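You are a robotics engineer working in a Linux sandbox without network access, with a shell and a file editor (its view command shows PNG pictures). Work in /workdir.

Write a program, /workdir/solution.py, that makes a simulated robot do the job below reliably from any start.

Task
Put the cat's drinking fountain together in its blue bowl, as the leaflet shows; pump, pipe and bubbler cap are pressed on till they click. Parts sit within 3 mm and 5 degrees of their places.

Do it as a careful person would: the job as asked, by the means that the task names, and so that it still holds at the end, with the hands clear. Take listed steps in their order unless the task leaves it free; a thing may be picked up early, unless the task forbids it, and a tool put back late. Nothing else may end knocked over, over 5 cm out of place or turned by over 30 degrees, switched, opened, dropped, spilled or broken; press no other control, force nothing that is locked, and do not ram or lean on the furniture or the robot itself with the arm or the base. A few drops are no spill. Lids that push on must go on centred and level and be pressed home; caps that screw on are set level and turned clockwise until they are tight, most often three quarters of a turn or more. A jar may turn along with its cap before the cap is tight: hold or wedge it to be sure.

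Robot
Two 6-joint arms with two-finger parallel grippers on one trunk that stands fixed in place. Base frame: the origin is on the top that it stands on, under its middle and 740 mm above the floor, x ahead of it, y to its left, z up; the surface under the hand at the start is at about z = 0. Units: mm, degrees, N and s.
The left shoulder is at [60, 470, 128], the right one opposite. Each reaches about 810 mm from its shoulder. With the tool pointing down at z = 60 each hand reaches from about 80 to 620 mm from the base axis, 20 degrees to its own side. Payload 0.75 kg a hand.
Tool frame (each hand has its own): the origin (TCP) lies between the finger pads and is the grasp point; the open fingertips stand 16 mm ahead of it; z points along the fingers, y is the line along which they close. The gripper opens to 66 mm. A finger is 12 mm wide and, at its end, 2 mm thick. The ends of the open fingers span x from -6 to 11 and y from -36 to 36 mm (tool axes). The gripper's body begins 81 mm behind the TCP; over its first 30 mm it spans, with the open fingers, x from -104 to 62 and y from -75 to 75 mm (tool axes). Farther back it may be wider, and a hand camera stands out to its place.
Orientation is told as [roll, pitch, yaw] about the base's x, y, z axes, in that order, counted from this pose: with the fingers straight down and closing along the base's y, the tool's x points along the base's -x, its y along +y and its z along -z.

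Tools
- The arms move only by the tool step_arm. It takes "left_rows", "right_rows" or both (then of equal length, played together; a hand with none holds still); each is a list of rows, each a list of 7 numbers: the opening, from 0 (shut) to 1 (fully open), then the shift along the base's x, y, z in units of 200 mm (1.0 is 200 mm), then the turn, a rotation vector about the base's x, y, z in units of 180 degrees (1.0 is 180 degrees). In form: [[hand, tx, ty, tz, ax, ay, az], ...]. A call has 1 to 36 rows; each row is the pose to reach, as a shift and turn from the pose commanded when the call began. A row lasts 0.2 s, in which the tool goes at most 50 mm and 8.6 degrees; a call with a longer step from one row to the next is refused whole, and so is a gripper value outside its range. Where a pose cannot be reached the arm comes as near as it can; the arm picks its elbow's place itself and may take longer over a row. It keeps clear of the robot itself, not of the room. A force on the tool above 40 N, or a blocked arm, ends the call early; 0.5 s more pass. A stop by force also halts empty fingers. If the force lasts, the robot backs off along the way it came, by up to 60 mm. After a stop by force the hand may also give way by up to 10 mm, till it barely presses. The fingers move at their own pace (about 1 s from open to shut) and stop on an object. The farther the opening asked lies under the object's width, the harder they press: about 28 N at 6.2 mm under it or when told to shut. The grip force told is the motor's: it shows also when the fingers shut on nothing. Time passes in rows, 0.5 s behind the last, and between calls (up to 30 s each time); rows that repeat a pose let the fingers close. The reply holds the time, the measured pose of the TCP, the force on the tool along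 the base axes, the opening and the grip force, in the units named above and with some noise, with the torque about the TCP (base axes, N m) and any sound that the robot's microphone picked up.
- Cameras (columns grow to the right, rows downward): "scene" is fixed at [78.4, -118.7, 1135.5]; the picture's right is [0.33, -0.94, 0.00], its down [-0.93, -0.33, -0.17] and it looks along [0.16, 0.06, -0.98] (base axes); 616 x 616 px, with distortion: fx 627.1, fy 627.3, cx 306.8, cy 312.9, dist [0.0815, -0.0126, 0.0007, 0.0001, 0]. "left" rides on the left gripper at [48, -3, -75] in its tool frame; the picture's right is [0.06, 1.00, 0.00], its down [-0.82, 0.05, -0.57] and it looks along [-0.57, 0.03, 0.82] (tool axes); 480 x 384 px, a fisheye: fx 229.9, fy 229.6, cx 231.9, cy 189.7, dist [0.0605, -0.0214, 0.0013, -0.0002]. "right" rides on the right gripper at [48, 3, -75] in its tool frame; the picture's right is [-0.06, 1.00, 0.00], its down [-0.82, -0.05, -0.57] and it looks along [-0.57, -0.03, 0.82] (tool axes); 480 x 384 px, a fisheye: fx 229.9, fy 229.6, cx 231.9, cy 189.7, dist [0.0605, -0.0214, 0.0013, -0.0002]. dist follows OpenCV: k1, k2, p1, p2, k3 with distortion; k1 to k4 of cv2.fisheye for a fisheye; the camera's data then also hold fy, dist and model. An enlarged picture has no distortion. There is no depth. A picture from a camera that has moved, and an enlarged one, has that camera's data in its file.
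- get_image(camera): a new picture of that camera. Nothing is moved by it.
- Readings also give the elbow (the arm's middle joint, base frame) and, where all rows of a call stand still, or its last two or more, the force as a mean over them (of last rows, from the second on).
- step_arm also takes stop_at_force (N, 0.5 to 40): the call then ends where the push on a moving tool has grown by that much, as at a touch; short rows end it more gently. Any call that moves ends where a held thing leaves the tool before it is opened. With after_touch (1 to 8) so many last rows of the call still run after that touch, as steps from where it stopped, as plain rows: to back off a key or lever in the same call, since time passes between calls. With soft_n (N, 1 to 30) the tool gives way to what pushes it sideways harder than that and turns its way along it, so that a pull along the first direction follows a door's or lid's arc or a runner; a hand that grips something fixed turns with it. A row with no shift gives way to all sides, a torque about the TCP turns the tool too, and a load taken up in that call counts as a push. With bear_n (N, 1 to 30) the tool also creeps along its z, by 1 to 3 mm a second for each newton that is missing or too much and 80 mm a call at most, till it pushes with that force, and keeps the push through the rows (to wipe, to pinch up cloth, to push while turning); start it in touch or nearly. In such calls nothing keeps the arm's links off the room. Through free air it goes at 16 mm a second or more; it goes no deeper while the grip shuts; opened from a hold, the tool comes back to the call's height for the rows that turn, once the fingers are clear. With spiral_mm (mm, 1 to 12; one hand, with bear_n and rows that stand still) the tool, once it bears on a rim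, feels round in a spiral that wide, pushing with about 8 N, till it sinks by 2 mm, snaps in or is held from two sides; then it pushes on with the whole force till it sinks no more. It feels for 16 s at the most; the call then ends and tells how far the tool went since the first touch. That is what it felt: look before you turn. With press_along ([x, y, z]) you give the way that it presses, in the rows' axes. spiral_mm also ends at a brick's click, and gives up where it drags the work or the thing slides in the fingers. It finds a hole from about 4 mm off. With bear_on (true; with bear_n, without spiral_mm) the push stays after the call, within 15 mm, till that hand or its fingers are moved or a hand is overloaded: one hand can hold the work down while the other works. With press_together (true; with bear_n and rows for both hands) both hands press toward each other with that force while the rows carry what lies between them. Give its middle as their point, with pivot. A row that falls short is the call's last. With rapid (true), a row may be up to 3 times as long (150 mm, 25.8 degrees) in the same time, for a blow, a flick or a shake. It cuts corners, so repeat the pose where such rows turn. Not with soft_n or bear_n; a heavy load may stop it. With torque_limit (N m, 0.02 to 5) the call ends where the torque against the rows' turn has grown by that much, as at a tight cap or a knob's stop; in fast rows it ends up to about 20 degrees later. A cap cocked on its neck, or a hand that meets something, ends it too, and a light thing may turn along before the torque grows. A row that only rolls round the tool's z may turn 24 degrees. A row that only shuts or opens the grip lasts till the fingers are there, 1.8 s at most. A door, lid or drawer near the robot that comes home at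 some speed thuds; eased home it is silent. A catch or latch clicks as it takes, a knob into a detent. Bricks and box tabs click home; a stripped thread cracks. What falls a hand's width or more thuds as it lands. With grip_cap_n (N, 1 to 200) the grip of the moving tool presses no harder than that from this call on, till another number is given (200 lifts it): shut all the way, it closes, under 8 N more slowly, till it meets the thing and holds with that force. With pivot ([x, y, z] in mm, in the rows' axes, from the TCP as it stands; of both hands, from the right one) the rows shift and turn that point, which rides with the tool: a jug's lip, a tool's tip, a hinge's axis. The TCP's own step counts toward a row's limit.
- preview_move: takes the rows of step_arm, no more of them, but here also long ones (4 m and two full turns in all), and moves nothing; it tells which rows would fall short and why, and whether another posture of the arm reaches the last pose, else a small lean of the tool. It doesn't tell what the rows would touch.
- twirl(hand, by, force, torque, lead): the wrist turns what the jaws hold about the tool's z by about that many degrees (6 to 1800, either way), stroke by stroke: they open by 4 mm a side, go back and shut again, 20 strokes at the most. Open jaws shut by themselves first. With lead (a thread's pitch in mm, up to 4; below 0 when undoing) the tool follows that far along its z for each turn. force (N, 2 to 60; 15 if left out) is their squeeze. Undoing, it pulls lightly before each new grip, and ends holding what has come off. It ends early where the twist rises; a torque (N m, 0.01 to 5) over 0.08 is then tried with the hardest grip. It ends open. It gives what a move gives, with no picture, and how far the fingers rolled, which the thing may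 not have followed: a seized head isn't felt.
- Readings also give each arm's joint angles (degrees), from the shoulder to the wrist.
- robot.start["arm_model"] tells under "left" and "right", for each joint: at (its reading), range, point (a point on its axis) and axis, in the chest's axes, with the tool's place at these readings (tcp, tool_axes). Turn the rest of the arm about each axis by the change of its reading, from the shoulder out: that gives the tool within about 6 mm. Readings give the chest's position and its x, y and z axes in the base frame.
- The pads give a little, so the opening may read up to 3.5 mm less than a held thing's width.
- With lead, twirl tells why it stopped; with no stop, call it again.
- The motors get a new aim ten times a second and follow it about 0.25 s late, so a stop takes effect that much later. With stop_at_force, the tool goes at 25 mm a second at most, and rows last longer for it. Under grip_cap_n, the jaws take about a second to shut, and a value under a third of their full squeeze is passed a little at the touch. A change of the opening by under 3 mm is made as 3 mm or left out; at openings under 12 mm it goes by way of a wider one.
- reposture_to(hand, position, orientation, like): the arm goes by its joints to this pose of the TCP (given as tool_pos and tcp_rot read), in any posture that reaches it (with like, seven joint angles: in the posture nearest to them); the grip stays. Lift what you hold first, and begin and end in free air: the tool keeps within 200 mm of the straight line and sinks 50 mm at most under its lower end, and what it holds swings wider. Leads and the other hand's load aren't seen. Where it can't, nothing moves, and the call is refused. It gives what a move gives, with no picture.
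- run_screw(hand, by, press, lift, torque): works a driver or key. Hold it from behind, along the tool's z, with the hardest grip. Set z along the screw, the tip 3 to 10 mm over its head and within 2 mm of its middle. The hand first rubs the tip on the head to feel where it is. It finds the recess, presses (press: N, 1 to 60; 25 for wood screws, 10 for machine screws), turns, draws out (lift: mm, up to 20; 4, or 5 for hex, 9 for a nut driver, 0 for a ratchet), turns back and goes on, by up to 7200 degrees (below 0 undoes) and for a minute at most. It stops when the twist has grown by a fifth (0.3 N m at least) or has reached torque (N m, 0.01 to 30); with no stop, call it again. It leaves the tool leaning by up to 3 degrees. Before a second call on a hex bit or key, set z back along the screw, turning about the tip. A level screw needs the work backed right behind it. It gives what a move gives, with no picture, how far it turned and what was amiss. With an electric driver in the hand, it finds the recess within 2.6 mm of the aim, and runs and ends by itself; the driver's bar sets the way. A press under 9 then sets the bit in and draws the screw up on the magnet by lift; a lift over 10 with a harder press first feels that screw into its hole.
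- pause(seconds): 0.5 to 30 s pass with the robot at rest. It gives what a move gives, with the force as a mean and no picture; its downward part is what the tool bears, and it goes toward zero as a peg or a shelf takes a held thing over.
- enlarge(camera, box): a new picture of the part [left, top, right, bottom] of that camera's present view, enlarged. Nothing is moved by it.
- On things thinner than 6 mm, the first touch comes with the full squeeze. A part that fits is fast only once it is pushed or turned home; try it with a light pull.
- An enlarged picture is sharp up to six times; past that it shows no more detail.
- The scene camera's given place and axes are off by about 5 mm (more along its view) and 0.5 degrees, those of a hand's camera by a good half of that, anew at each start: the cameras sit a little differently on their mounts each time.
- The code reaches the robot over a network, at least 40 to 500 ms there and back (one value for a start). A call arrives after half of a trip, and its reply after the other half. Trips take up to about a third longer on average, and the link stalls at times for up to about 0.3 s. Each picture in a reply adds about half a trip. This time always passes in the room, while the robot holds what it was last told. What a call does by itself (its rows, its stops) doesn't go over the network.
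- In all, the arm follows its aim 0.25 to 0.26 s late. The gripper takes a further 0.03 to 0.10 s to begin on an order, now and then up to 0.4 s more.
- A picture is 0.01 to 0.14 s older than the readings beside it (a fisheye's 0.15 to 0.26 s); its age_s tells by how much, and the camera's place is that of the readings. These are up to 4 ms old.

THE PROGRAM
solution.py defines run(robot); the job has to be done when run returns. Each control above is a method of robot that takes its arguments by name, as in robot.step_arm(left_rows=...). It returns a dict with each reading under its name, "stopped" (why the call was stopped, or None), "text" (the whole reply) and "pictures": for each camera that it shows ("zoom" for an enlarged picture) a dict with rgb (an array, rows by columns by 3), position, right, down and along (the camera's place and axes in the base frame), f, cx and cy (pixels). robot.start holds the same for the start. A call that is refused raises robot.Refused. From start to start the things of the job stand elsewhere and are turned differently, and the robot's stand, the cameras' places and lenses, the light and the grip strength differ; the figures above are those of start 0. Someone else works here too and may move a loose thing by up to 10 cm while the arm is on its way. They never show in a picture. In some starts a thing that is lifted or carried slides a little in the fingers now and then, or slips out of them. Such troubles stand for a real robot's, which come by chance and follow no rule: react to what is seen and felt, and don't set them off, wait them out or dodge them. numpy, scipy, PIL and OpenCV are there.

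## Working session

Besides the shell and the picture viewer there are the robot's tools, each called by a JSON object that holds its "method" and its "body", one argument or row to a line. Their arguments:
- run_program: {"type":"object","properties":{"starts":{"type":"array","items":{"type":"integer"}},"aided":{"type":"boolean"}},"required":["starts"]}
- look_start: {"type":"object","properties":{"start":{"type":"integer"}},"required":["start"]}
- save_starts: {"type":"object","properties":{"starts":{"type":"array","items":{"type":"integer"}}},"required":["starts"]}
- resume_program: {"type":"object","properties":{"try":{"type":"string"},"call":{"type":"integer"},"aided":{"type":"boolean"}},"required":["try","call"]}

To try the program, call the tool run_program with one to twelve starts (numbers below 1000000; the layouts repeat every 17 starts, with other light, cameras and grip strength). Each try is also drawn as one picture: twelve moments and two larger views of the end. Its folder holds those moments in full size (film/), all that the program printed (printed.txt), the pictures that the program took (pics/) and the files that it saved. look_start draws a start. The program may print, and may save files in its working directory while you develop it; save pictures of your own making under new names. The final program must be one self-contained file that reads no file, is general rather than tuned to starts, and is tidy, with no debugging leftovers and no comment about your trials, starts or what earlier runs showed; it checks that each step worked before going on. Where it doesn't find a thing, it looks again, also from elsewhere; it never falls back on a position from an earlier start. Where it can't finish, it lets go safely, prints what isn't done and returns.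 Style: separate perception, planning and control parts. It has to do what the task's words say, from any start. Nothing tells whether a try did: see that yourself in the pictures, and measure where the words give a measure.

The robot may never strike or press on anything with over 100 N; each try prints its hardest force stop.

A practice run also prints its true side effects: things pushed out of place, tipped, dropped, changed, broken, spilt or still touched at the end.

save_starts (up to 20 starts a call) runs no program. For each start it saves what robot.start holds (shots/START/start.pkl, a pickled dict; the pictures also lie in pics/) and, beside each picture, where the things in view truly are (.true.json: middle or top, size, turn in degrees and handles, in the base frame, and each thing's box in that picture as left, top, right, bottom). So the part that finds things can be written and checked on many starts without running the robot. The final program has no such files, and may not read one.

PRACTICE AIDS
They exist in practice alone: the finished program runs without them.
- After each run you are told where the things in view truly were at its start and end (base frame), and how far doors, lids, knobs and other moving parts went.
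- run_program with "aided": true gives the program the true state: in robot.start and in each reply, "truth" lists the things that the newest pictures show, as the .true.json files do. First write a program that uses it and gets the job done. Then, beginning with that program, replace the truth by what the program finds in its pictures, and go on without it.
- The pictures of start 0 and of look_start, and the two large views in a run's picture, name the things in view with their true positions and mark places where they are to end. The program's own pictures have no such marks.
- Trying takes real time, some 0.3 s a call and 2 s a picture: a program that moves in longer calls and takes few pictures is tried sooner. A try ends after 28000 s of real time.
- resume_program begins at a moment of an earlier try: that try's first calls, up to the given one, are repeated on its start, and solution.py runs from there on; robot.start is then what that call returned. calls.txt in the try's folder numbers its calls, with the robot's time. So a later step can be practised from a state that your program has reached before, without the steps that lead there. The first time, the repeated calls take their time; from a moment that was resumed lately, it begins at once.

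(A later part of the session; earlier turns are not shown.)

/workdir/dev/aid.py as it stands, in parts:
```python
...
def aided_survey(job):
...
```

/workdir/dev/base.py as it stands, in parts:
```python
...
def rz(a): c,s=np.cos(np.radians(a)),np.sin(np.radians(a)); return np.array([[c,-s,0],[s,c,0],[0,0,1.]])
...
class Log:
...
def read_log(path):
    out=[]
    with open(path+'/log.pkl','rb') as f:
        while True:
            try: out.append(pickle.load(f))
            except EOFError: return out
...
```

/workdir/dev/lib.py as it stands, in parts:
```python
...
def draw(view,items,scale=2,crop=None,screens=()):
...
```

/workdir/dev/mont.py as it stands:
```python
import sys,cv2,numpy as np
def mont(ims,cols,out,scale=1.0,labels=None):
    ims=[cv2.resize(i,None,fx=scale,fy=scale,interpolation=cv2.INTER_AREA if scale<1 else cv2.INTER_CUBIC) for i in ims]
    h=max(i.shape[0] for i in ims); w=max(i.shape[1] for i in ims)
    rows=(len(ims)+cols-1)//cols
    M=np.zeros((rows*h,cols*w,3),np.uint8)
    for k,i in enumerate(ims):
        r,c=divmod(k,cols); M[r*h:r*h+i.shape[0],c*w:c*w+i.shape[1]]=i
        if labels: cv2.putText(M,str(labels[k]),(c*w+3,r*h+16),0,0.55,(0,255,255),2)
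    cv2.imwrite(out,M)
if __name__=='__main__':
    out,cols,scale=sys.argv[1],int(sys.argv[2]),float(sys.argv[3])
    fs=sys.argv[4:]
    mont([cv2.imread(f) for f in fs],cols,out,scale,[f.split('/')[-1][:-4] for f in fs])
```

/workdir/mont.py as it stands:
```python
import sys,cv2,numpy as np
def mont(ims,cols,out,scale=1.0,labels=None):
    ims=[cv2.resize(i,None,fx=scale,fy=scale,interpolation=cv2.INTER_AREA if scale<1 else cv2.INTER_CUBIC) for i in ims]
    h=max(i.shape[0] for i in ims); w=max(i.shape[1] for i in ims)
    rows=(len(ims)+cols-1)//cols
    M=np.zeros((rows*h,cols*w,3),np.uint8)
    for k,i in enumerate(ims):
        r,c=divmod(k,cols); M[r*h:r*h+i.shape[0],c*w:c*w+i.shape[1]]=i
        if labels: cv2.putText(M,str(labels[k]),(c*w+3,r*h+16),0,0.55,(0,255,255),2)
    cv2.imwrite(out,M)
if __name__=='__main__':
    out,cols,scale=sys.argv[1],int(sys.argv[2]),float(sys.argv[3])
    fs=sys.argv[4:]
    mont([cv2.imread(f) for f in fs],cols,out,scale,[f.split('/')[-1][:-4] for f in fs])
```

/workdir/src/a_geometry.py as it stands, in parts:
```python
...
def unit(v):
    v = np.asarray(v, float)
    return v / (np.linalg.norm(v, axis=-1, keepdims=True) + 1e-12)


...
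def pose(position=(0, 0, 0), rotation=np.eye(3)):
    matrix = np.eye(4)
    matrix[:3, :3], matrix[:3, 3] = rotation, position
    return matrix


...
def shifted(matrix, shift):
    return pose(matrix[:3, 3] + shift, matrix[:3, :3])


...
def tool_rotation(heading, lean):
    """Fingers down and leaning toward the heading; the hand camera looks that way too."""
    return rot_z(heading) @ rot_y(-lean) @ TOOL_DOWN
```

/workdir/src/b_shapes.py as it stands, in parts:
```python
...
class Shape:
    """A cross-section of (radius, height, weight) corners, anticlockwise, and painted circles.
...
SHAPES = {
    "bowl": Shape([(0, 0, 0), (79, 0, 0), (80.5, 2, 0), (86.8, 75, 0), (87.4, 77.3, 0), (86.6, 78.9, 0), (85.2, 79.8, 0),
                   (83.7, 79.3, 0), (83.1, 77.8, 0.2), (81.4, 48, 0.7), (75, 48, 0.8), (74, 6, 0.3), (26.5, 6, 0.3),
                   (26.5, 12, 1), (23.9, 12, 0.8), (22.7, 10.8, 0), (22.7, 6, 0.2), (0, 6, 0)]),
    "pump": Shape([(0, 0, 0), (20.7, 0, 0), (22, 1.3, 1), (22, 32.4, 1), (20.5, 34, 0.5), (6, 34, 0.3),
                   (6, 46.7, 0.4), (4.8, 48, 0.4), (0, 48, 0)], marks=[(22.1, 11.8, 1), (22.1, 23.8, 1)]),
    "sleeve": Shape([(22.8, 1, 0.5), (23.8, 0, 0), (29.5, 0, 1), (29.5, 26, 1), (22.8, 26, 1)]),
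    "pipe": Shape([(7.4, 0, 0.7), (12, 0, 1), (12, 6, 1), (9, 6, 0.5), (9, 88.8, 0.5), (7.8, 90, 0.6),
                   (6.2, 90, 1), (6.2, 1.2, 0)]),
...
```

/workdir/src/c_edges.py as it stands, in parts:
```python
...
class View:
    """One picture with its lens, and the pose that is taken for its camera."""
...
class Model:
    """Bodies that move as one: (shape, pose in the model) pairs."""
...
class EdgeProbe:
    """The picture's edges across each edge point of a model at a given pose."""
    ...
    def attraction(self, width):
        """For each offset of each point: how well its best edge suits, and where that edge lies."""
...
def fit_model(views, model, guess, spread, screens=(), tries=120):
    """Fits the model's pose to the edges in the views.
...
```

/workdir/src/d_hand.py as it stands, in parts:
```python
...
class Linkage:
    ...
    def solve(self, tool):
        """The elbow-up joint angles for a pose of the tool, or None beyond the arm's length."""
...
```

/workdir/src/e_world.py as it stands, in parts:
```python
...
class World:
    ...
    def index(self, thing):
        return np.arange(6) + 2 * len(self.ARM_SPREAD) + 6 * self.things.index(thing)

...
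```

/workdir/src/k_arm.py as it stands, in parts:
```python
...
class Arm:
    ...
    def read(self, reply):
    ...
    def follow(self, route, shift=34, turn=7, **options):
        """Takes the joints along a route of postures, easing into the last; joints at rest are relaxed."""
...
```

```bash
cd /workdir/dev; cat > snaps.py <<'E'
import sys,cv2,glob
from mont import mont
run=glob.glob(f'/workdir/runs/{sys.argv[1]}*')[0]; size=int(sys.argv[2]); ims=[cv2.resize(cv2.imread(f'{run}/snap/{int(n):03d}.jpg'),(size,size),interpolation=cv2.INTER_AREA) for n in sys.argv[3:]]
mont(ims,min(4,len(ims)),'/workdir/tmp/a.png')
E
python snaps.py 009 380 8 13 15 23 29 36 61 65; python - <<'E'
from lib import *
L=read_log('../runs/009_start0')
for i,(n,k,r) in enumerate(L):
    if n=='step_arm' and 338<r['time_s']<362 and 'right_rows' in k: print(i,r['time_s'],len(k['right_rows']),[a for a in k if 'rows' not in a],r['right_tool_pos'],r['right_finger_gap'],r['right_gripper_force'],r['right_ft_force'],r['stopped'],[ (t['centre'],t['tilt']) for t in r['truth'] if 'dish' in t['name']])
print([ (k,v) for k,v in L[25][2].items() if k not in('truth','text')])
print([r.get('heard') for n,k,r in L if r.get('heard')])
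E
```

```text
183 339.1 5 [] [342.1, -37.7, 117.1] 48.7 0.0 [0.2, -0.6, -3.0] None [([399.0, -339.0, 10.0], 0)]
185 344.7 17 [] [401.0, -336.1, 80.3] 65.7 0.1 [4.2, 2.6, -1.1] None [([399.0, -339.0, 10.0], 0)]
187 347.4 5 [] [399.2, -337.0, 38.2] 47.7 0.1 [1.1, 0.8, 1.6] None [([399.0, -339.0, 10.0], 0)]
189 349.6 3 [] [398.8, -337.3, 24.3] 47.7 0.0 [-2.2, -0.7, 1.2] None [([399.0, -339.0, 10.0], 0)]
190 350.7 1 [] [400.2, -337.4, 24.2] 47.7 0.1 [0.2, 0.0, 0.4] None [([399.0, -339.0, 10.0], 0)]
191 352.6 3 ['grip_cap_n'] [401.0, -337.5, 24.8] 31.3 28.1 [0.5, 1.1, -0.6] None [([399.0, -339.0, 10.0], 0)]
192 355.0 6 [] [402.6, -337.6, 76.9] 0.0 22.2 [-1.3, -0.4, 1.0] stopped in row 5 (right hand): the held thing left the tool; the commanded pose is now the measured one [([398.0, -339.0, 10.0], 0)]
194 359.9 16 [] [308.7, -5.8, 181.1] 0.0 21.4 [-3.3, -7.4, -3.0] None [([398.0, -339.0, 10.0], 0)]
195 361.3 2 [] [310.7, -6.0, 162.8] 0.0 21.8 [3.0, 5.0, 2.0] None [([398.0, -339.0, 10.0], 0)]
[('stopped', None), ('time_s', 51.7), ('left_tool_pos', [309.5, -12.2, 56.2]), ('left_tcp_rot', [-1.6, -4.1, -60.8]), ('left_ft_force', [-0.3, 0.5, 1.0]), ('left_wrist_torque', [0.07, -0.01, 0.05]), ('left_finger_gap', 42.8), ('left_gripper_force', 27.7), ('left_joint angles', [62.1, 39.4, 0.0, 63.5, 1.5, 73.1, 0.8]), ('left_elbow', [171.0, 261.1, 321.9]), ('right_tool_pos', [299.8, -450.1, 271.4]), ('right_tcp_rot', [0.1, -9.7, 9.3]), ('right_ft_force', [2.1, -0.4, 0.4]), ('right_wrist_torque', [0.01, 0.02, 0.04]), ('right_finger_gap', 66.0), ('right_gripper_force', 0.1), ('right_joint angles', [3.9, -28.2, 0.0, 109.0, 1.0, 89.5, -5.5]), ('right_elbow', [-28.9, -475.8, 421.1]), ("left joints allow a turn about the tool's z of", [170.0, -170.0]), ('chest position', [-0.1, 0.0, 128.1]), ('chest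 axes', [[1.0, 0.0, 0.0], [0.0, 1.0, 0.0], [0.0, 0.0, 1.0]]), ('pictures', {})]
['snap', 'snap', 'snap']
```

View /workdir/tmp/a.png

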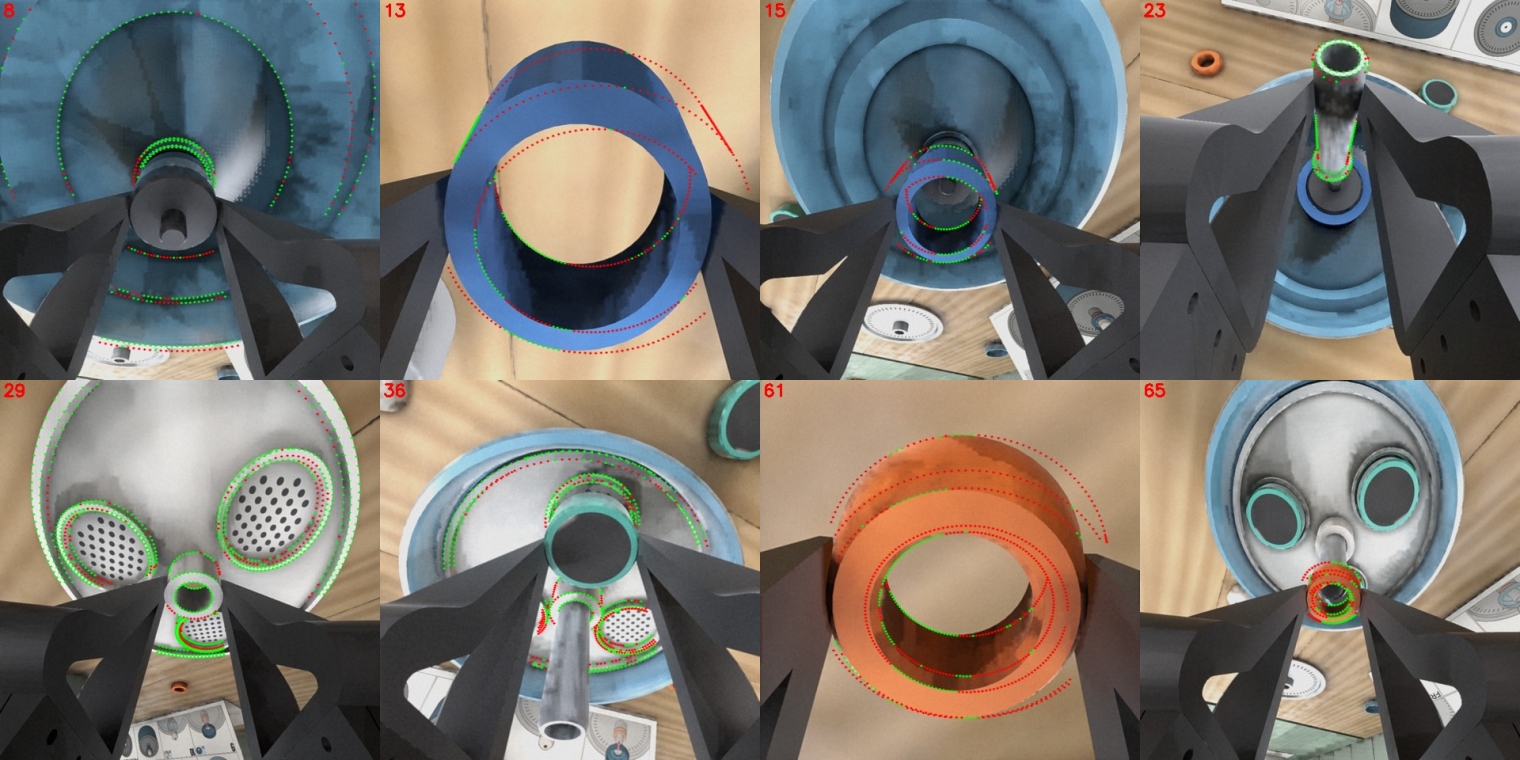

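```bash
cd /workdir/dev; mkdir -p ../tmp/rp; cat > replay.py <<'E'
import os,sys; sys.path.insert(0,'/workdir/dev'); os.chdir('/workdir/tmp/rp')
from aid import *
import aid,copy
class Replay:
    def __init__(s,run): s.L=read_log('/workdir/runs/'+run); s.start=s.L[0][2]; s.i=0
    def __getattr__(s,n):
        def call(**k):
            s.i+=1; m,kk,r=s.L[s.i]; assert m==n,(s.i,m,n); return r
        return call
if __name__=='__main__':
    V=[]
    def keep(view,items,screens=()): V.append((copy.copy(view),list(items[0][0].bodies),items[0][1],[(Model(m.bodies),p) for m,p in screens]))
    lib.snap=keep
    job=Job(Replay(sys.argv[1])); aided_survey(job)
    for step in STEPS: job.fit(step)
    names={id(v):k for k,v in SHAPES.items()}
    out=[]
    for v,b,p,sc in V:
        v.rgb=v.rgb.astype(np.uint8); out.append((v.__dict__,[(names[id(s)],q) for s,q in b],p,[([(names[id(s)],q) for s,q in m.bodies],pp) for m,pp in sc]))
    pickle.dump(out,open('/workdir/dev/views009.pkl','wb')); print(len(out))
E
time OMP_NUM_THREADS=1 python replay.py 009_start0
cat > dims.py <<'E'
from lib import *
def load(f):
    out=[]
    for d,b,p,sc in pickle.load(open(f,'rb')):
        v=View.__new__(View); v.__dict__=dict(d); v.rgb=v.rgb.astype(np.float32); out.append((v,b,p,sc))
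    return out
def refine(kind,items,fixed=(),psd=(1,1,.5,.4,.4,1),rounds=3):
    shape=SHAPES[kind]; shapes=[shape]+([POCKET] if kind=='tray' else [])
    C=np.array([[e[0],e[1]] for s in shapes for e in s.edges]); n=len(C)
    P=[]
    for v,place,screens in items:
        m=Model([(shape,pose())]); pr=EdgeProbe(v,m,place,14,screens)
        if not pr.count: continue
        pts=pr.points.copy(); ids=np.full(len(pts),-1); rad=np.zeros((len(pts),3)); W=np.zeros((len(pts),n))
        for cen,lo,hi in [(np.zeros(3),0,len(shape.edges))]+([(c,len(shape.edges),n) for c in POCKET_PLACES] if kind=='tray' else []):
            l=pts-cen; rz=np.stack([np.hypot(l[:,0],l[:,1]),l[:,2]],1); d=np.linalg.norm(rz[:,None]-C[lo:hi],axis=2); ok=(d.min(1)<1e-3)
            W[ok,lo+d.argmin(1)[ok]]=1; rad[ok]=unit(l*[1,1,0])[ok]
            if lo==0:
              for i in np.nonzero(~ok)[0]:
                for a,b in zip(shape.start,shape.end):
                    t=(rz[i,1]-a[1])/(b[1]-a[1]+1e-9)
                    if 0<t<1 and abs(a[0]+t*(b[0]-a[0])-rz[i,0])<1e-3:
                        W[i,np.linalg.norm(C-a,axis=1).argmin()]=1-t; W[i,np.linalg.norm(C-b,axis=1).argmin()]=t; rad[i]=unit(l[i]*[1,1,0])
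        A=np.hstack([W*(pr.slopes[:,:3]*rad).sum(1)[:,None],W*pr.slopes[:,2:3]]); P.append((pr,A,W))
    sd=np.r_[np.full(n,1.0),np.full(n,1.5)]
    for i,a in fixed: sd[i+n*a]=0.01
    x=np.zeros(2*n+6*len(P)); prior=np.diag(1/np.r_[sd,np.tile(psd,len(P))]**2)
    for width in (4,3,2,1.4,1,0.8):
        T=[pr.attraction(width) for pr,_,_ in P]
        for _ in range(6):
            H=prior.copy(); g=np.zeros(len(x)); sup=np.zeros(n); cnt=np.zeros(n)
            for k,((pr,A,W),t) in enumerate(zip(P,T)):
                J=np.zeros((pr.count,len(x))); J[:,:2*n]=A; J[:,2*n+6*k:2*n+6*k+6]=pr.slopes
                idx=np.clip(np.round((J@x-pr.offsets[0])/0.5).astype(int),0,len(pr.offsets)-1); r=np.arange(pr.count); w=t[0][r,idx]; tg=t[1][r,idx]
                H+=(J.T*w)@J/4; g+=(J.T*w)@tg/4; sup+=w@W; cnt+=W.sum(0)
            x=np.linalg.solve(H,g)
    s=np.sqrt(np.diag(np.linalg.inv(H)))
    print(kind,len(P),'views; mean pose change',x[2*n:].reshape(-1,6).mean(0))
    for i in range(n):
        if cnt[i]>10: print('  %d (%.1f,%.1f) -> (%.2f,%.2f) +-(%.2f,%.2f) n=%d sup %.2f'%(i,*C[i],C[i,0]+x[i],C[i,1]+x[n+i],s[i],s[n+i],cnt[i],sup[i]/cnt[i]))
if __name__=='__main__':
    V=load('views009.pkl')
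    def items(kind,nums):
        o=[]
        for k in nums:
            v,b,p,sc=V[k-1]; o.append((v,p,[(Model([(SHAPES[n],q) for n,q in bb]),pp) for bb,pp in sc]+[(Model([(SHAPES[n],q) for n,q in b[1:]]),p)]*(len(b)>1))); assert b[0][0]==kind,(k,b[0][0])
        return o
    refine('bowl',items('bowl',[1,2,6,8,10,14,16,18,22,24,26]),psd=(1,1,.7,.3,.3,.1))
    refine('pump',items('pump',[3,4,5,7,9]))
    refine('sleeve',items('sleeve',[11,12]))
    refine('pipe',items('pipe',[19,20,21,23,25]))
    refine('tray',items('tray',[27,28,29,34,36]))
    refine('pod',items('pod',[31,32,33,35,37]))
    refine('dish',items('dish',[55,56]))
    refine('ring',items('ring',[59,60]))
    refine('cup',items('cup',[67,68,69,71,73]))
    refine('cap',items('cap',[75,76,77,79,81]))
E
OMP_NUM_THREADS=1 python dims.py; python snaps.py 009 400 4 10 12 20 56 60 68 76
```

```text
82
bowl 11 views; mean pose change [-0.05  0.34 -0.02  0.01 -0.06 -0.  ]
  1 (80.5,2.0) -> (82.38,2.66) +-(0.36,1.14) n=151 sup 0.27
  2 (86.8,75.0) -> (87.88,74.79) +-(0.42,1.49) n=47 sup 0.15
  3 (87.4,77.3) -> (86.78,76.96) +-(0.21,0.56) n=131 sup 0.59
  4 (86.6,78.9) -> (86.52,77.84) +-(0.26,0.34) n=401 sup 0.72
  5 (85.2,79.8) -> (85.23,78.62) +-(0.86,0.47) n=111 sup 0.73
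  6 (83.7,79.3) -> (83.91,79.01) +-(0.60,1.27) n=31 sup 0.45
  7 (83.1,77.8) -> (83.55,77.64) +-(0.17,0.26) n=690 sup 0.68
  8 (81.4,48.0) -> (81.48,47.85) +-(0.17,0.32) n=788 sup 0.60
  9 (75.0,48.0) -> (75.03,47.74) +-(0.15,0.31) n=889 sup 0.66
  10 (74.0,6.0) -> (73.93,5.92) +-(0.16,0.42) n=913 sup 0.70
  11 (26.5,6.0) -> (26.73,6.29) +-(0.15,0.66) n=173 sup 0.71
  12 (26.5,12.0) -> (26.47,11.55) +-(0.09,0.42) n=302 sup 0.61
  13 (23.9,12.0) -> (23.86,11.23) +-(0.10,0.42) n=242 sup 0.67
  14 (22.7,10.8) -> (22.40,9.68) +-(0.18,0.73) n=131 sup 0.68
  15 (22.7,6.0) -> (24.23,9.95) +-(0.26,0.65) n=84 sup 0.66
pump 5 views; mean pose change [ 0.35  0.05 -0.01 -0.   -0.01 -0.  ]
  1 (22.0,1.3) -> (22.10,1.45) +-(0.11,0.58) n=345 sup 0.58
  2 (22.0,32.4) -> (22.07,32.41) +-(0.10,0.40) n=569 sup 0.73
  3 (20.5,34.0) -> (20.57,34.05) +-(0.10,0.39) n=495 sup 0.61
  4 (6.0,34.0) -> (5.98,33.85) +-(0.06,0.43) n=145 sup 0.73
  5 (6.0,46.7) -> (6.01,45.84) +-(0.04,0.36) n=232 sup 0.51
  6 (4.8,48.0) -> (4.79,47.98) +-(0.04,0.35) n=143 sup 0.66
  7 (22.1,11.8) -> (22.29,11.99) +-(0.12,0.54) n=221 sup 0.81
  8 (22.1,23.8) -> (22.23,24.04) +-(0.11,0.48) n=212 sup 0.78
sleeve 2 views; mean pose change [-0.18 -0.17  0.04 -0.05 -0.07 -0.  ]
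  0 (22.8,1.0) -> (22.99,1.66) +-(0.15,0.73) n=174 sup 0.74
  2 (29.5,0.0) -> (29.62,0.13) +-(0.17,0.77) n=154 sup 0.89
  3 (29.5,26.0) -> (29.61,25.90) +-(0.17,0.58) n=363 sup 0.87
  4 (22.8,26.0) -> (22.91,25.94) +-(0.13,0.58) n=300 sup 0.95
pipe 5 views; mean pose change [-0.08  0.27 -0.04  0.06  0.05  0.  ]
  1 (12.0,0.0) -> (12.01,-0.28) +-(0.11,0.66) n=146 sup 0.87
  2 (12.0,6.0) -> (11.95,5.77) +-(0.07,0.60) n=212 sup 0.80
  3 (9.0,6.0) -> (9.05,6.02) +-(0.05,0.61) n=387 sup 0.83
  4 (9.0,88.8) -> (8.96,87.94) +-(0.06,0.34) n=383 sup 0.62
  5 (7.8,90.0) -> (7.74,89.82) +-(0.06,0.33) n=183 sup 0.72
  6 (6.2,90.0) -> (6.27,89.82) +-(0.05,0.33) n=145 sup 0.83
tray 5 views; mean pose change [-0.05 -0.02 -0.01 -0.05 -0.05  0.06]
  0 (9.7,1.7) -> (9.70,1.67) +-(0.52,1.00) n=25 sup 0.92
  3 (79.5,1.4) -> (79.42,1.64) +-(0.14,1.46) n=39 sup 0.86
  4 (79.5,8.0) -> (79.49,8.02) +-(0.09,0.26) n=445 sup 0.90
  5 (76.5,8.0) -> (76.39,7.95) +-(0.09,0.27) n=453 sup 0.79
  6 (76.5,3.0) -> (76.38,2.97) +-(0.11,0.32) n=396 sup 0.60
  7 (15.0,3.0) -> (15.00,3.17) +-(0.18,0.74) n=93 sup 0.65
  8 (15.0,24.0) -> (15.05,24.05) +-(0.08,0.29) n=199 sup 0.69
  9 (9.7,24.0) -> (9.63,24.03) +-(0.09,0.29) n=111 sup 0.94
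  10 (23.8,3.0) -> (23.76,2.95) +-(0.09,0.40) n=265 sup 0.64
  11 (23.8,9.0) -> (23.83,8.56) +-(0.04,0.22) n=739 sup 0.80
  12 (22.0,9.0) -> (21.89,8.51) +-(0.05,0.23) n=694 sup 0.68
  13 (20.8,7.8) -> (21.89,8.51) +-(0.05,0.24) n=656 sup 0.67
  14 (20.8,3.3) -> (20.70,2.88) +-(0.10,0.31) n=370 sup 0.54
pod 5 views; mean pose change [ 0.02 -0.18  0.   -0.01  0.01 -0.  ]
  1 (20.0,1.0) -> (20.05,1.16) +-(0.11,0.61) n=326 sup 0.74
  2 (20.0,16.0) -> (20.04,15.88) +-(0.11,0.52) n=645 sup 0.70
  3 (19.0,17.0) -> (19.02,17.02) +-(0.10,0.51) n=533 sup 0.46
  4 (16.5,17.1) -> (16.53,17.08) +-(0.09,0.51) n=582 sup 0.92
dish 2 views; mean pose change [-0.04  0.07  0.02 -0.05 -0.03  0.  ]
  0 (9.7,1.7) -> (9.75,1.88) +-(0.57,1.06) n=19 sup 0.81
  5 (89.0,8.0) -> (88.85,8.20) +-(0.42,0.55) n=185 sup 0.90
  6 (78.3,8.0) -> (78.35,8.01) +-(0.35,0.53) n=216 sup 0.70
  7 (75.5,3.0) -> (75.50,3.10) +-(0.34,0.55) n=241 sup 0.65
  8 (16.0,3.0) -> (15.84,2.85) +-(0.26,0.89) n=49 sup 0.84
  9 (16.0,20.0) -> (16.00,19.97) +-(0.15,0.53) n=98 sup 0.65
  10 (9.7,20.0) -> (9.51,20.12) +-(0.15,0.54) n=51 sup 0.97
ring 2 views; mean pose change [ 0.13  0.07  0.04 -0.18  0.19 -0.  ]
  0 (9.4,1.2) -> (9.45,1.24) +-(0.09,0.58) n=118 sup 0.69
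  3 (16.0,1.2) -> (16.01,1.24) +-(0.09,0.58) n=154 sup 0.76
  4 (16.0,8.8) -> (16.03,8.82) +-(0.09,0.53) n=330 sup 0.47
  5 (14.8,10.0) -> (15.00,10.10) +-(0.08,0.53) n=300 sup 0.73
  6 (10.8,10.0) -> (10.35,10.48) +-(0.06,0.53) n=266 sup 0.40
  7 (9.4,8.8) -> (9.43,8.88) +-(0.05,0.53) n=245 sup 0.85
cup 5 views; mean pose change [ 0.1  -0.08 -0.01 -0.06 -0.02  0.  ]
  0 (9.7,1.6) -> (9.72,1.52) +-(0.09,0.44) n=164 sup 0.85
  4 (29.0,10.0) -> (29.04,9.96) +-(0.13,0.41) n=293 sup 0.74
  5 (29.0,20.0) -> (29.03,19.98) +-(0.13,0.35) n=643 sup 0.72
  6 (26.0,20.0) -> (25.95,19.96) +-(0.11,0.35) n=597 sup 0.83
  7 (26.0,10.0) -> (25.98,9.96) +-(0.13,0.40) n=374 sup 0.69
  8 (20.0,4.0) -> (20.00,3.92) +-(0.09,0.41) n=466 sup 0.71
  9 (9.7,4.0) -> (9.74,3.93) +-(0.05,0.41) n=316 sup 0.79
cap 5 views; mean pose change [ 0.04  0.06 -0.02  0.04 -0.04 -0.  ]
  1 (16.0,0.0) -> (16.01,-0.12) +-(0.09,0.53) n=325 sup 0.86
  2 (16.0,15.0) -> (15.99,14.82) +-(0.09,0.46) n=473 sup 0.49
  3 (12.2,20.0) -> (12.70,19.56) +-(0.27,0.51) n=125 sup 0.89
  5 (3.5,23.0) -> (3.49,23.01) +-(0.03,0.43) n=164 sup 0.95
real	0m29.847s
user	0m29.445s
sys	0m0.440s
```

View /workdir/tmp/a.png

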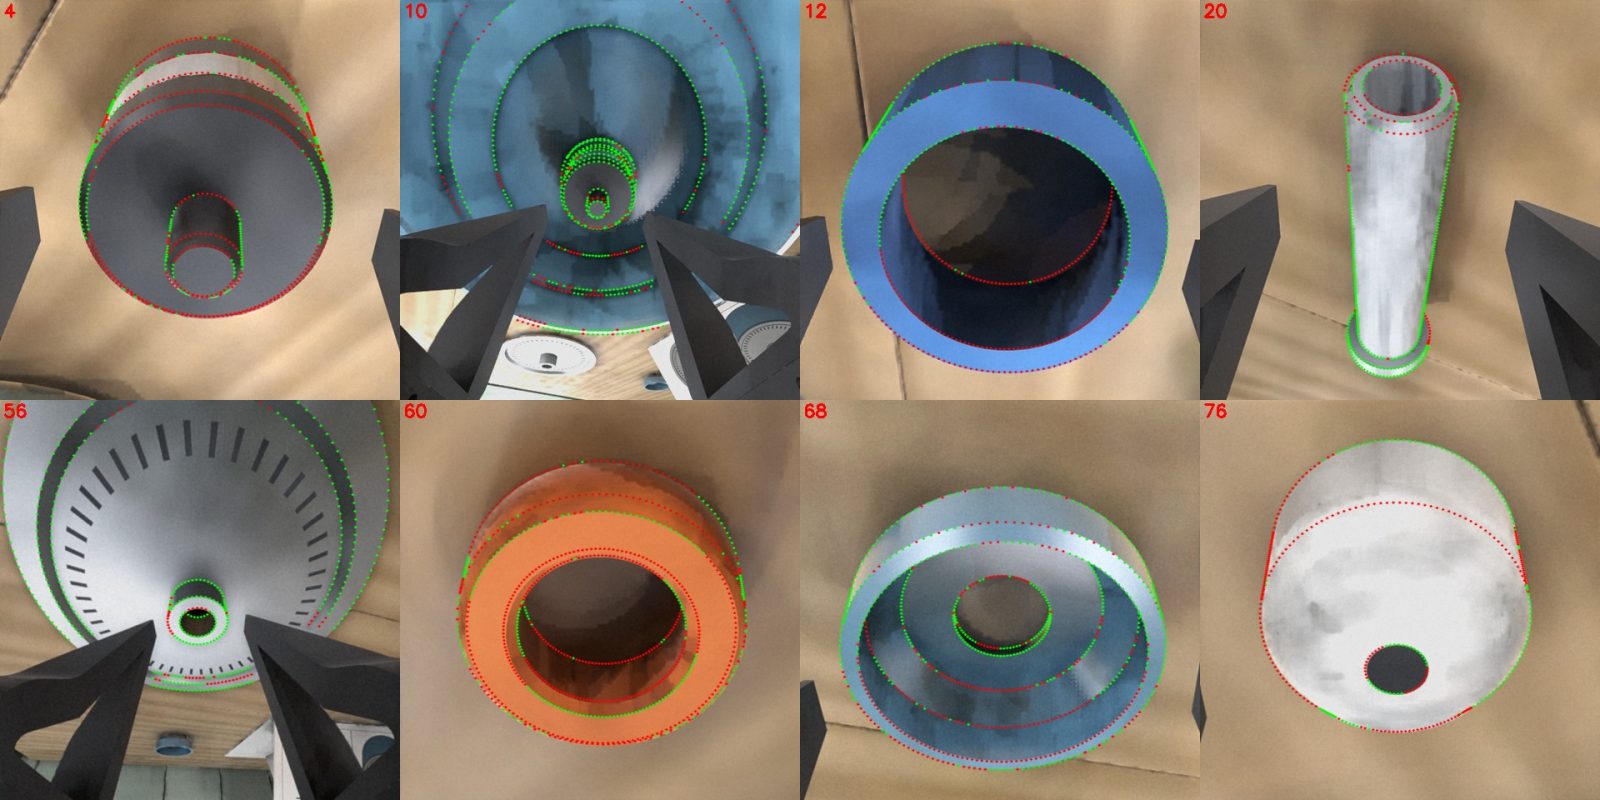

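```bash
cd /workdir/src; python - <<'E'
s=open('b_shapes.py').read()
a=s.index('    "bowl": Shape('); b=s.index('    "pump": Shape(')
s=s[:a]+'''    "bowl": Shape([(0, 0, 0), (80, 0, 0), (82, 3, 0), (87.6, 77, 0), (86.6, 79.8, 0), (83.5, 79.8, 0.4),
                   (81.5, 50, 0.7), (75, 50, 0.8), (74, 8, 0.5), (26.5, 8, 0.3), (26.5, 14, 1), (23.9, 14, 0.8),
                   (22.7, 12.8, 0), (22.7, 8, 0.2), (0, 8, 0)]),
'''+s[b:]
s=s.replace("(6, 46.7, 0.4), (4.8, 48, 0.4), (0, 48, 0)], marks=[(22.1, 11.8, 1), (22.1, 23.8, 1)]","(6, 46, 0.4), (4.8, 48, 0.4), (0, 48, 0)], marks=[(22.2, 12, 1), (22.2, 24, 1)]")
s=s.replace("(22.8, 1, 0.5), (23.8, 0, 0), (29.5, 0, 1), (29.5, 26, 1), (22.8, 26, 1)","(22.9, 1.5, 0.5), (24.2, 0, 0), (29.5, 0, 1), (29.5, 26, 1), (22.9, 26, 1)")
s=s.replace("(9, 88.8, 0.5)","(9, 88.1, 0.5)")
open('b_shapes.py','w').write(s)
E
cd ../dev; cat > t11.py <<'E'
from dims import *
V=load('views009.pkl'); o=[]; ims=[]
for k in [1,2,6,8,10,14,16,18,22,24,26,30]:
    v,b,p,sc=V[k-1]; p=shifted(p,-2*UP); o.append((v,p,[(Model([(SHAPES[n],q) for n,q in bb]),pp) for bb,pp in sc]+[(Model([(SHAPES[n],q) for n,q in b[1:]]),shifted(p,2*UP))]*(len(b)>1)))
    if k in (1,2,26,30):
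        m=Model([(SHAPES['bowl'],pose())]); f=fit_model([v],m,p,[1,1,1,.3,.3,.1],o[-1][2]); ims.append(draw(v,[(m,f.pose)],1.6,screens=o[-1][2])); print(f.support)
refine('bowl',o,psd=(1,1,1.5,.3,.3,.1),fixed=[(6,1),(7,1)])
mont(ims[:2],2,'../tmp/a.png')
E
OMP_NUM_THREADS=1 python t11.py
```

```text
0.1759523248939939
0.6222361911332548
0.819834377560856
0.7472193643256894
bowl 12 views; mean pose change [ 0.02  0.28 -0.45 -0.01 -0.05 -0.  ]
  1 (82.0,3.0) -> (82.58,4.34) +-(0.33,1.11) n=155 sup 0.26
  2 (87.6,77.0) -> (87.23,78.22) +-(0.23,0.71) n=184 sup 0.50
  3 (86.6,79.8) -> (86.89,79.94) +-(0.21,0.21) n=607 sup 0.71
  4 (83.5,79.8) -> (83.80,79.86) +-(0.18,0.16) n=828 sup 0.68
  5 (81.5,50.0) -> (81.70,50.03) +-(0.17,0.19) n=787 sup 0.60
  6 (75.0,50.0) -> (75.19,50.00) +-(0.15,0.01) n=893 sup 0.65
  7 (74.0,8.0) -> (74.12,8.00) +-(0.13,0.01) n=911 sup 0.70
  8 (26.5,8.0) -> (26.78,8.15) +-(0.15,0.63) n=169 sup 0.70
  9 (26.5,14.0) -> (26.55,13.58) +-(0.10,0.31) n=298 sup 0.61
  10 (23.9,14.0) -> (23.92,13.28) +-(0.10,0.30) n=240 sup 0.68
  11 (22.7,12.8) -> (22.44,11.60) +-(0.18,0.71) n=130 sup 0.68
  12 (22.7,8.0) -> (24.27,12.11) +-(0.25,0.59) n=86 sup 0.68
```

View /workdir/tmp/a.png

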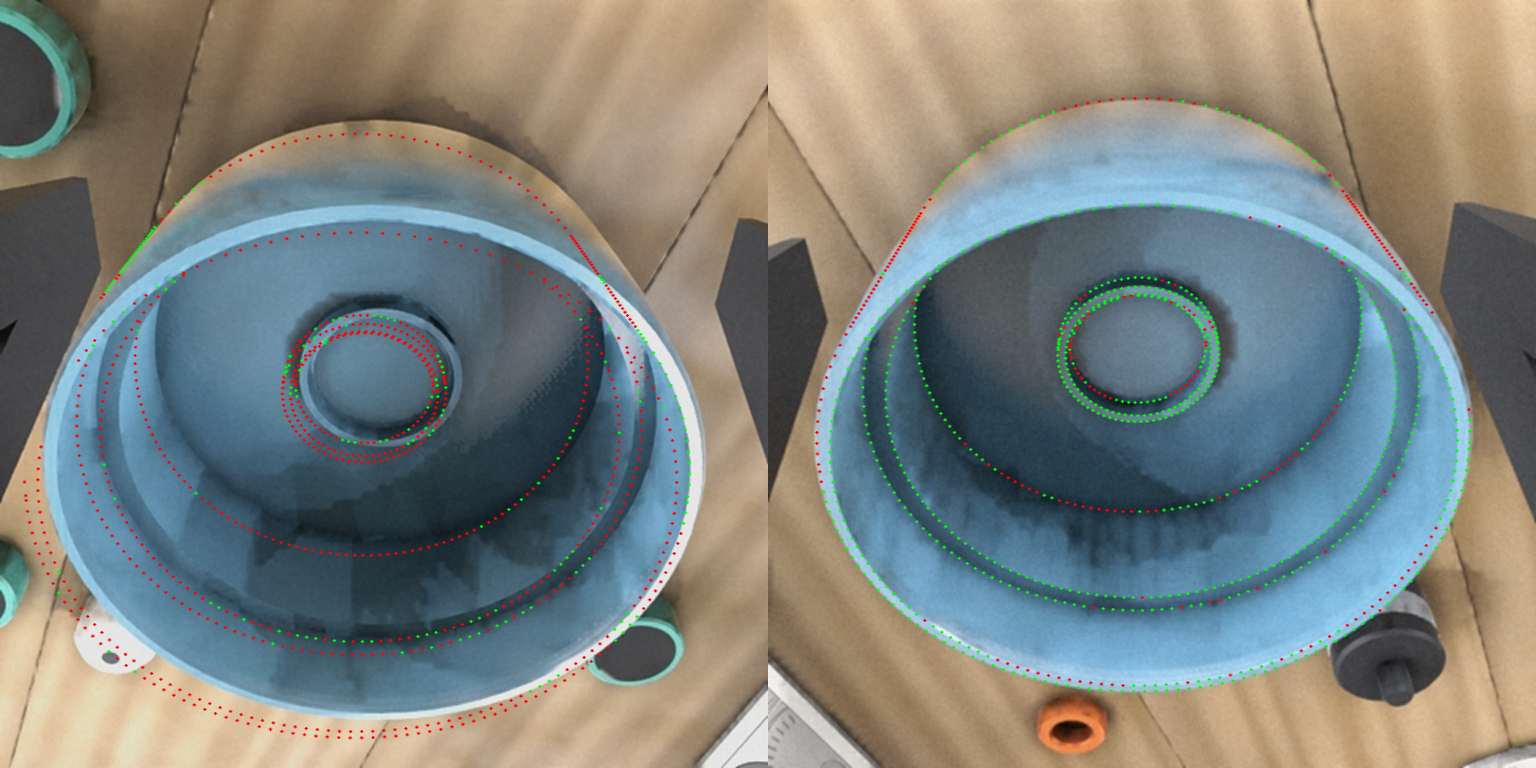

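```bash
cd /workdir/src; python - <<'E'
s=open('b_shapes.py').read()
a=s.index('    "bowl": Shape('); b=s.index('    "pump": Shape(')
s=s[:a]+'''    "bowl": Shape([(0, 0, 0), (80, 0, 0), (82.4, 4, 0), (87.4, 78, 0), (86.8, 80, 0), (83.7, 80, 0.4),
                   (81.6, 50, 0.7), (75.1, 50, 0.8), (74.1, 8, 0.5), (26.5, 8, 0.3), (26.5, 13.8, 1),
                   (23.9, 13.6, 0.8), (22.6, 12.2, 0), (22.6, 8, 0.1), (0, 8, 0)]),
'''+s[b:]
open('b_shapes.py','w').write(s)
E
cd ../dev; python - <<'E'
from lib import *
for s in SIDES:
    P=np.array([np.r_[st[s+'_tool_pos'],st[s+'_tcp_rot'],st[s+'_joint angles']] for st in (pickle.load(open(f'../shots/{i}/start.pkl','rb')) for i in range(17))]); print(s,P.min(0),P.max(0))
E
cat > ../solution.py <<'E'
import sys,time; sys.path.insert(0,'/workdir/dev')
from aid import *
def run(robot):
    t0=time.time(); job=Job(Log(robot))
    for side in SIDES:
        arm=job.arms[side]; sg=np.sign(arm.link.shoulder[1])
        for x,y,heading,lean in ((330,170,-10,-8),(170,200,10,-10),(450,400,0,0)):
            arm.follow([arm.link.solve(pose([x,y*sg,310],tool_rotation(heading*sg,lean)))])
            job.robot.get_image(camera=side)
            if x==330:
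                for u in (20,220): job.robot.enlarge(camera=side,box=[u,0,u+240,240])
    print(time.strftime('%X',time.gmtime(t0)),time.strftime('%X',time.gmtime()))
E
```

```text
left [275.6  25.5 227.2   0.1   0.6  -0.5   0.2  -1.9   0.   16.   -0.1  94.6   0.1] [397.  468.7 302.8   1.2   1.1  -0.1  63.   46.7   0.   81.9   0.2 118.6  62.5]
right [ 272.5 -447.8  227.5   -1.1    0.6   -0.3    4.2  -13.6    0.    42.5   -0.1   93.5    4.4] [370.8 -64.2 310.2  -0.1   1.1   0.5  60.5  32.5   0.   89.6   0.1 108.1  60.2]
```

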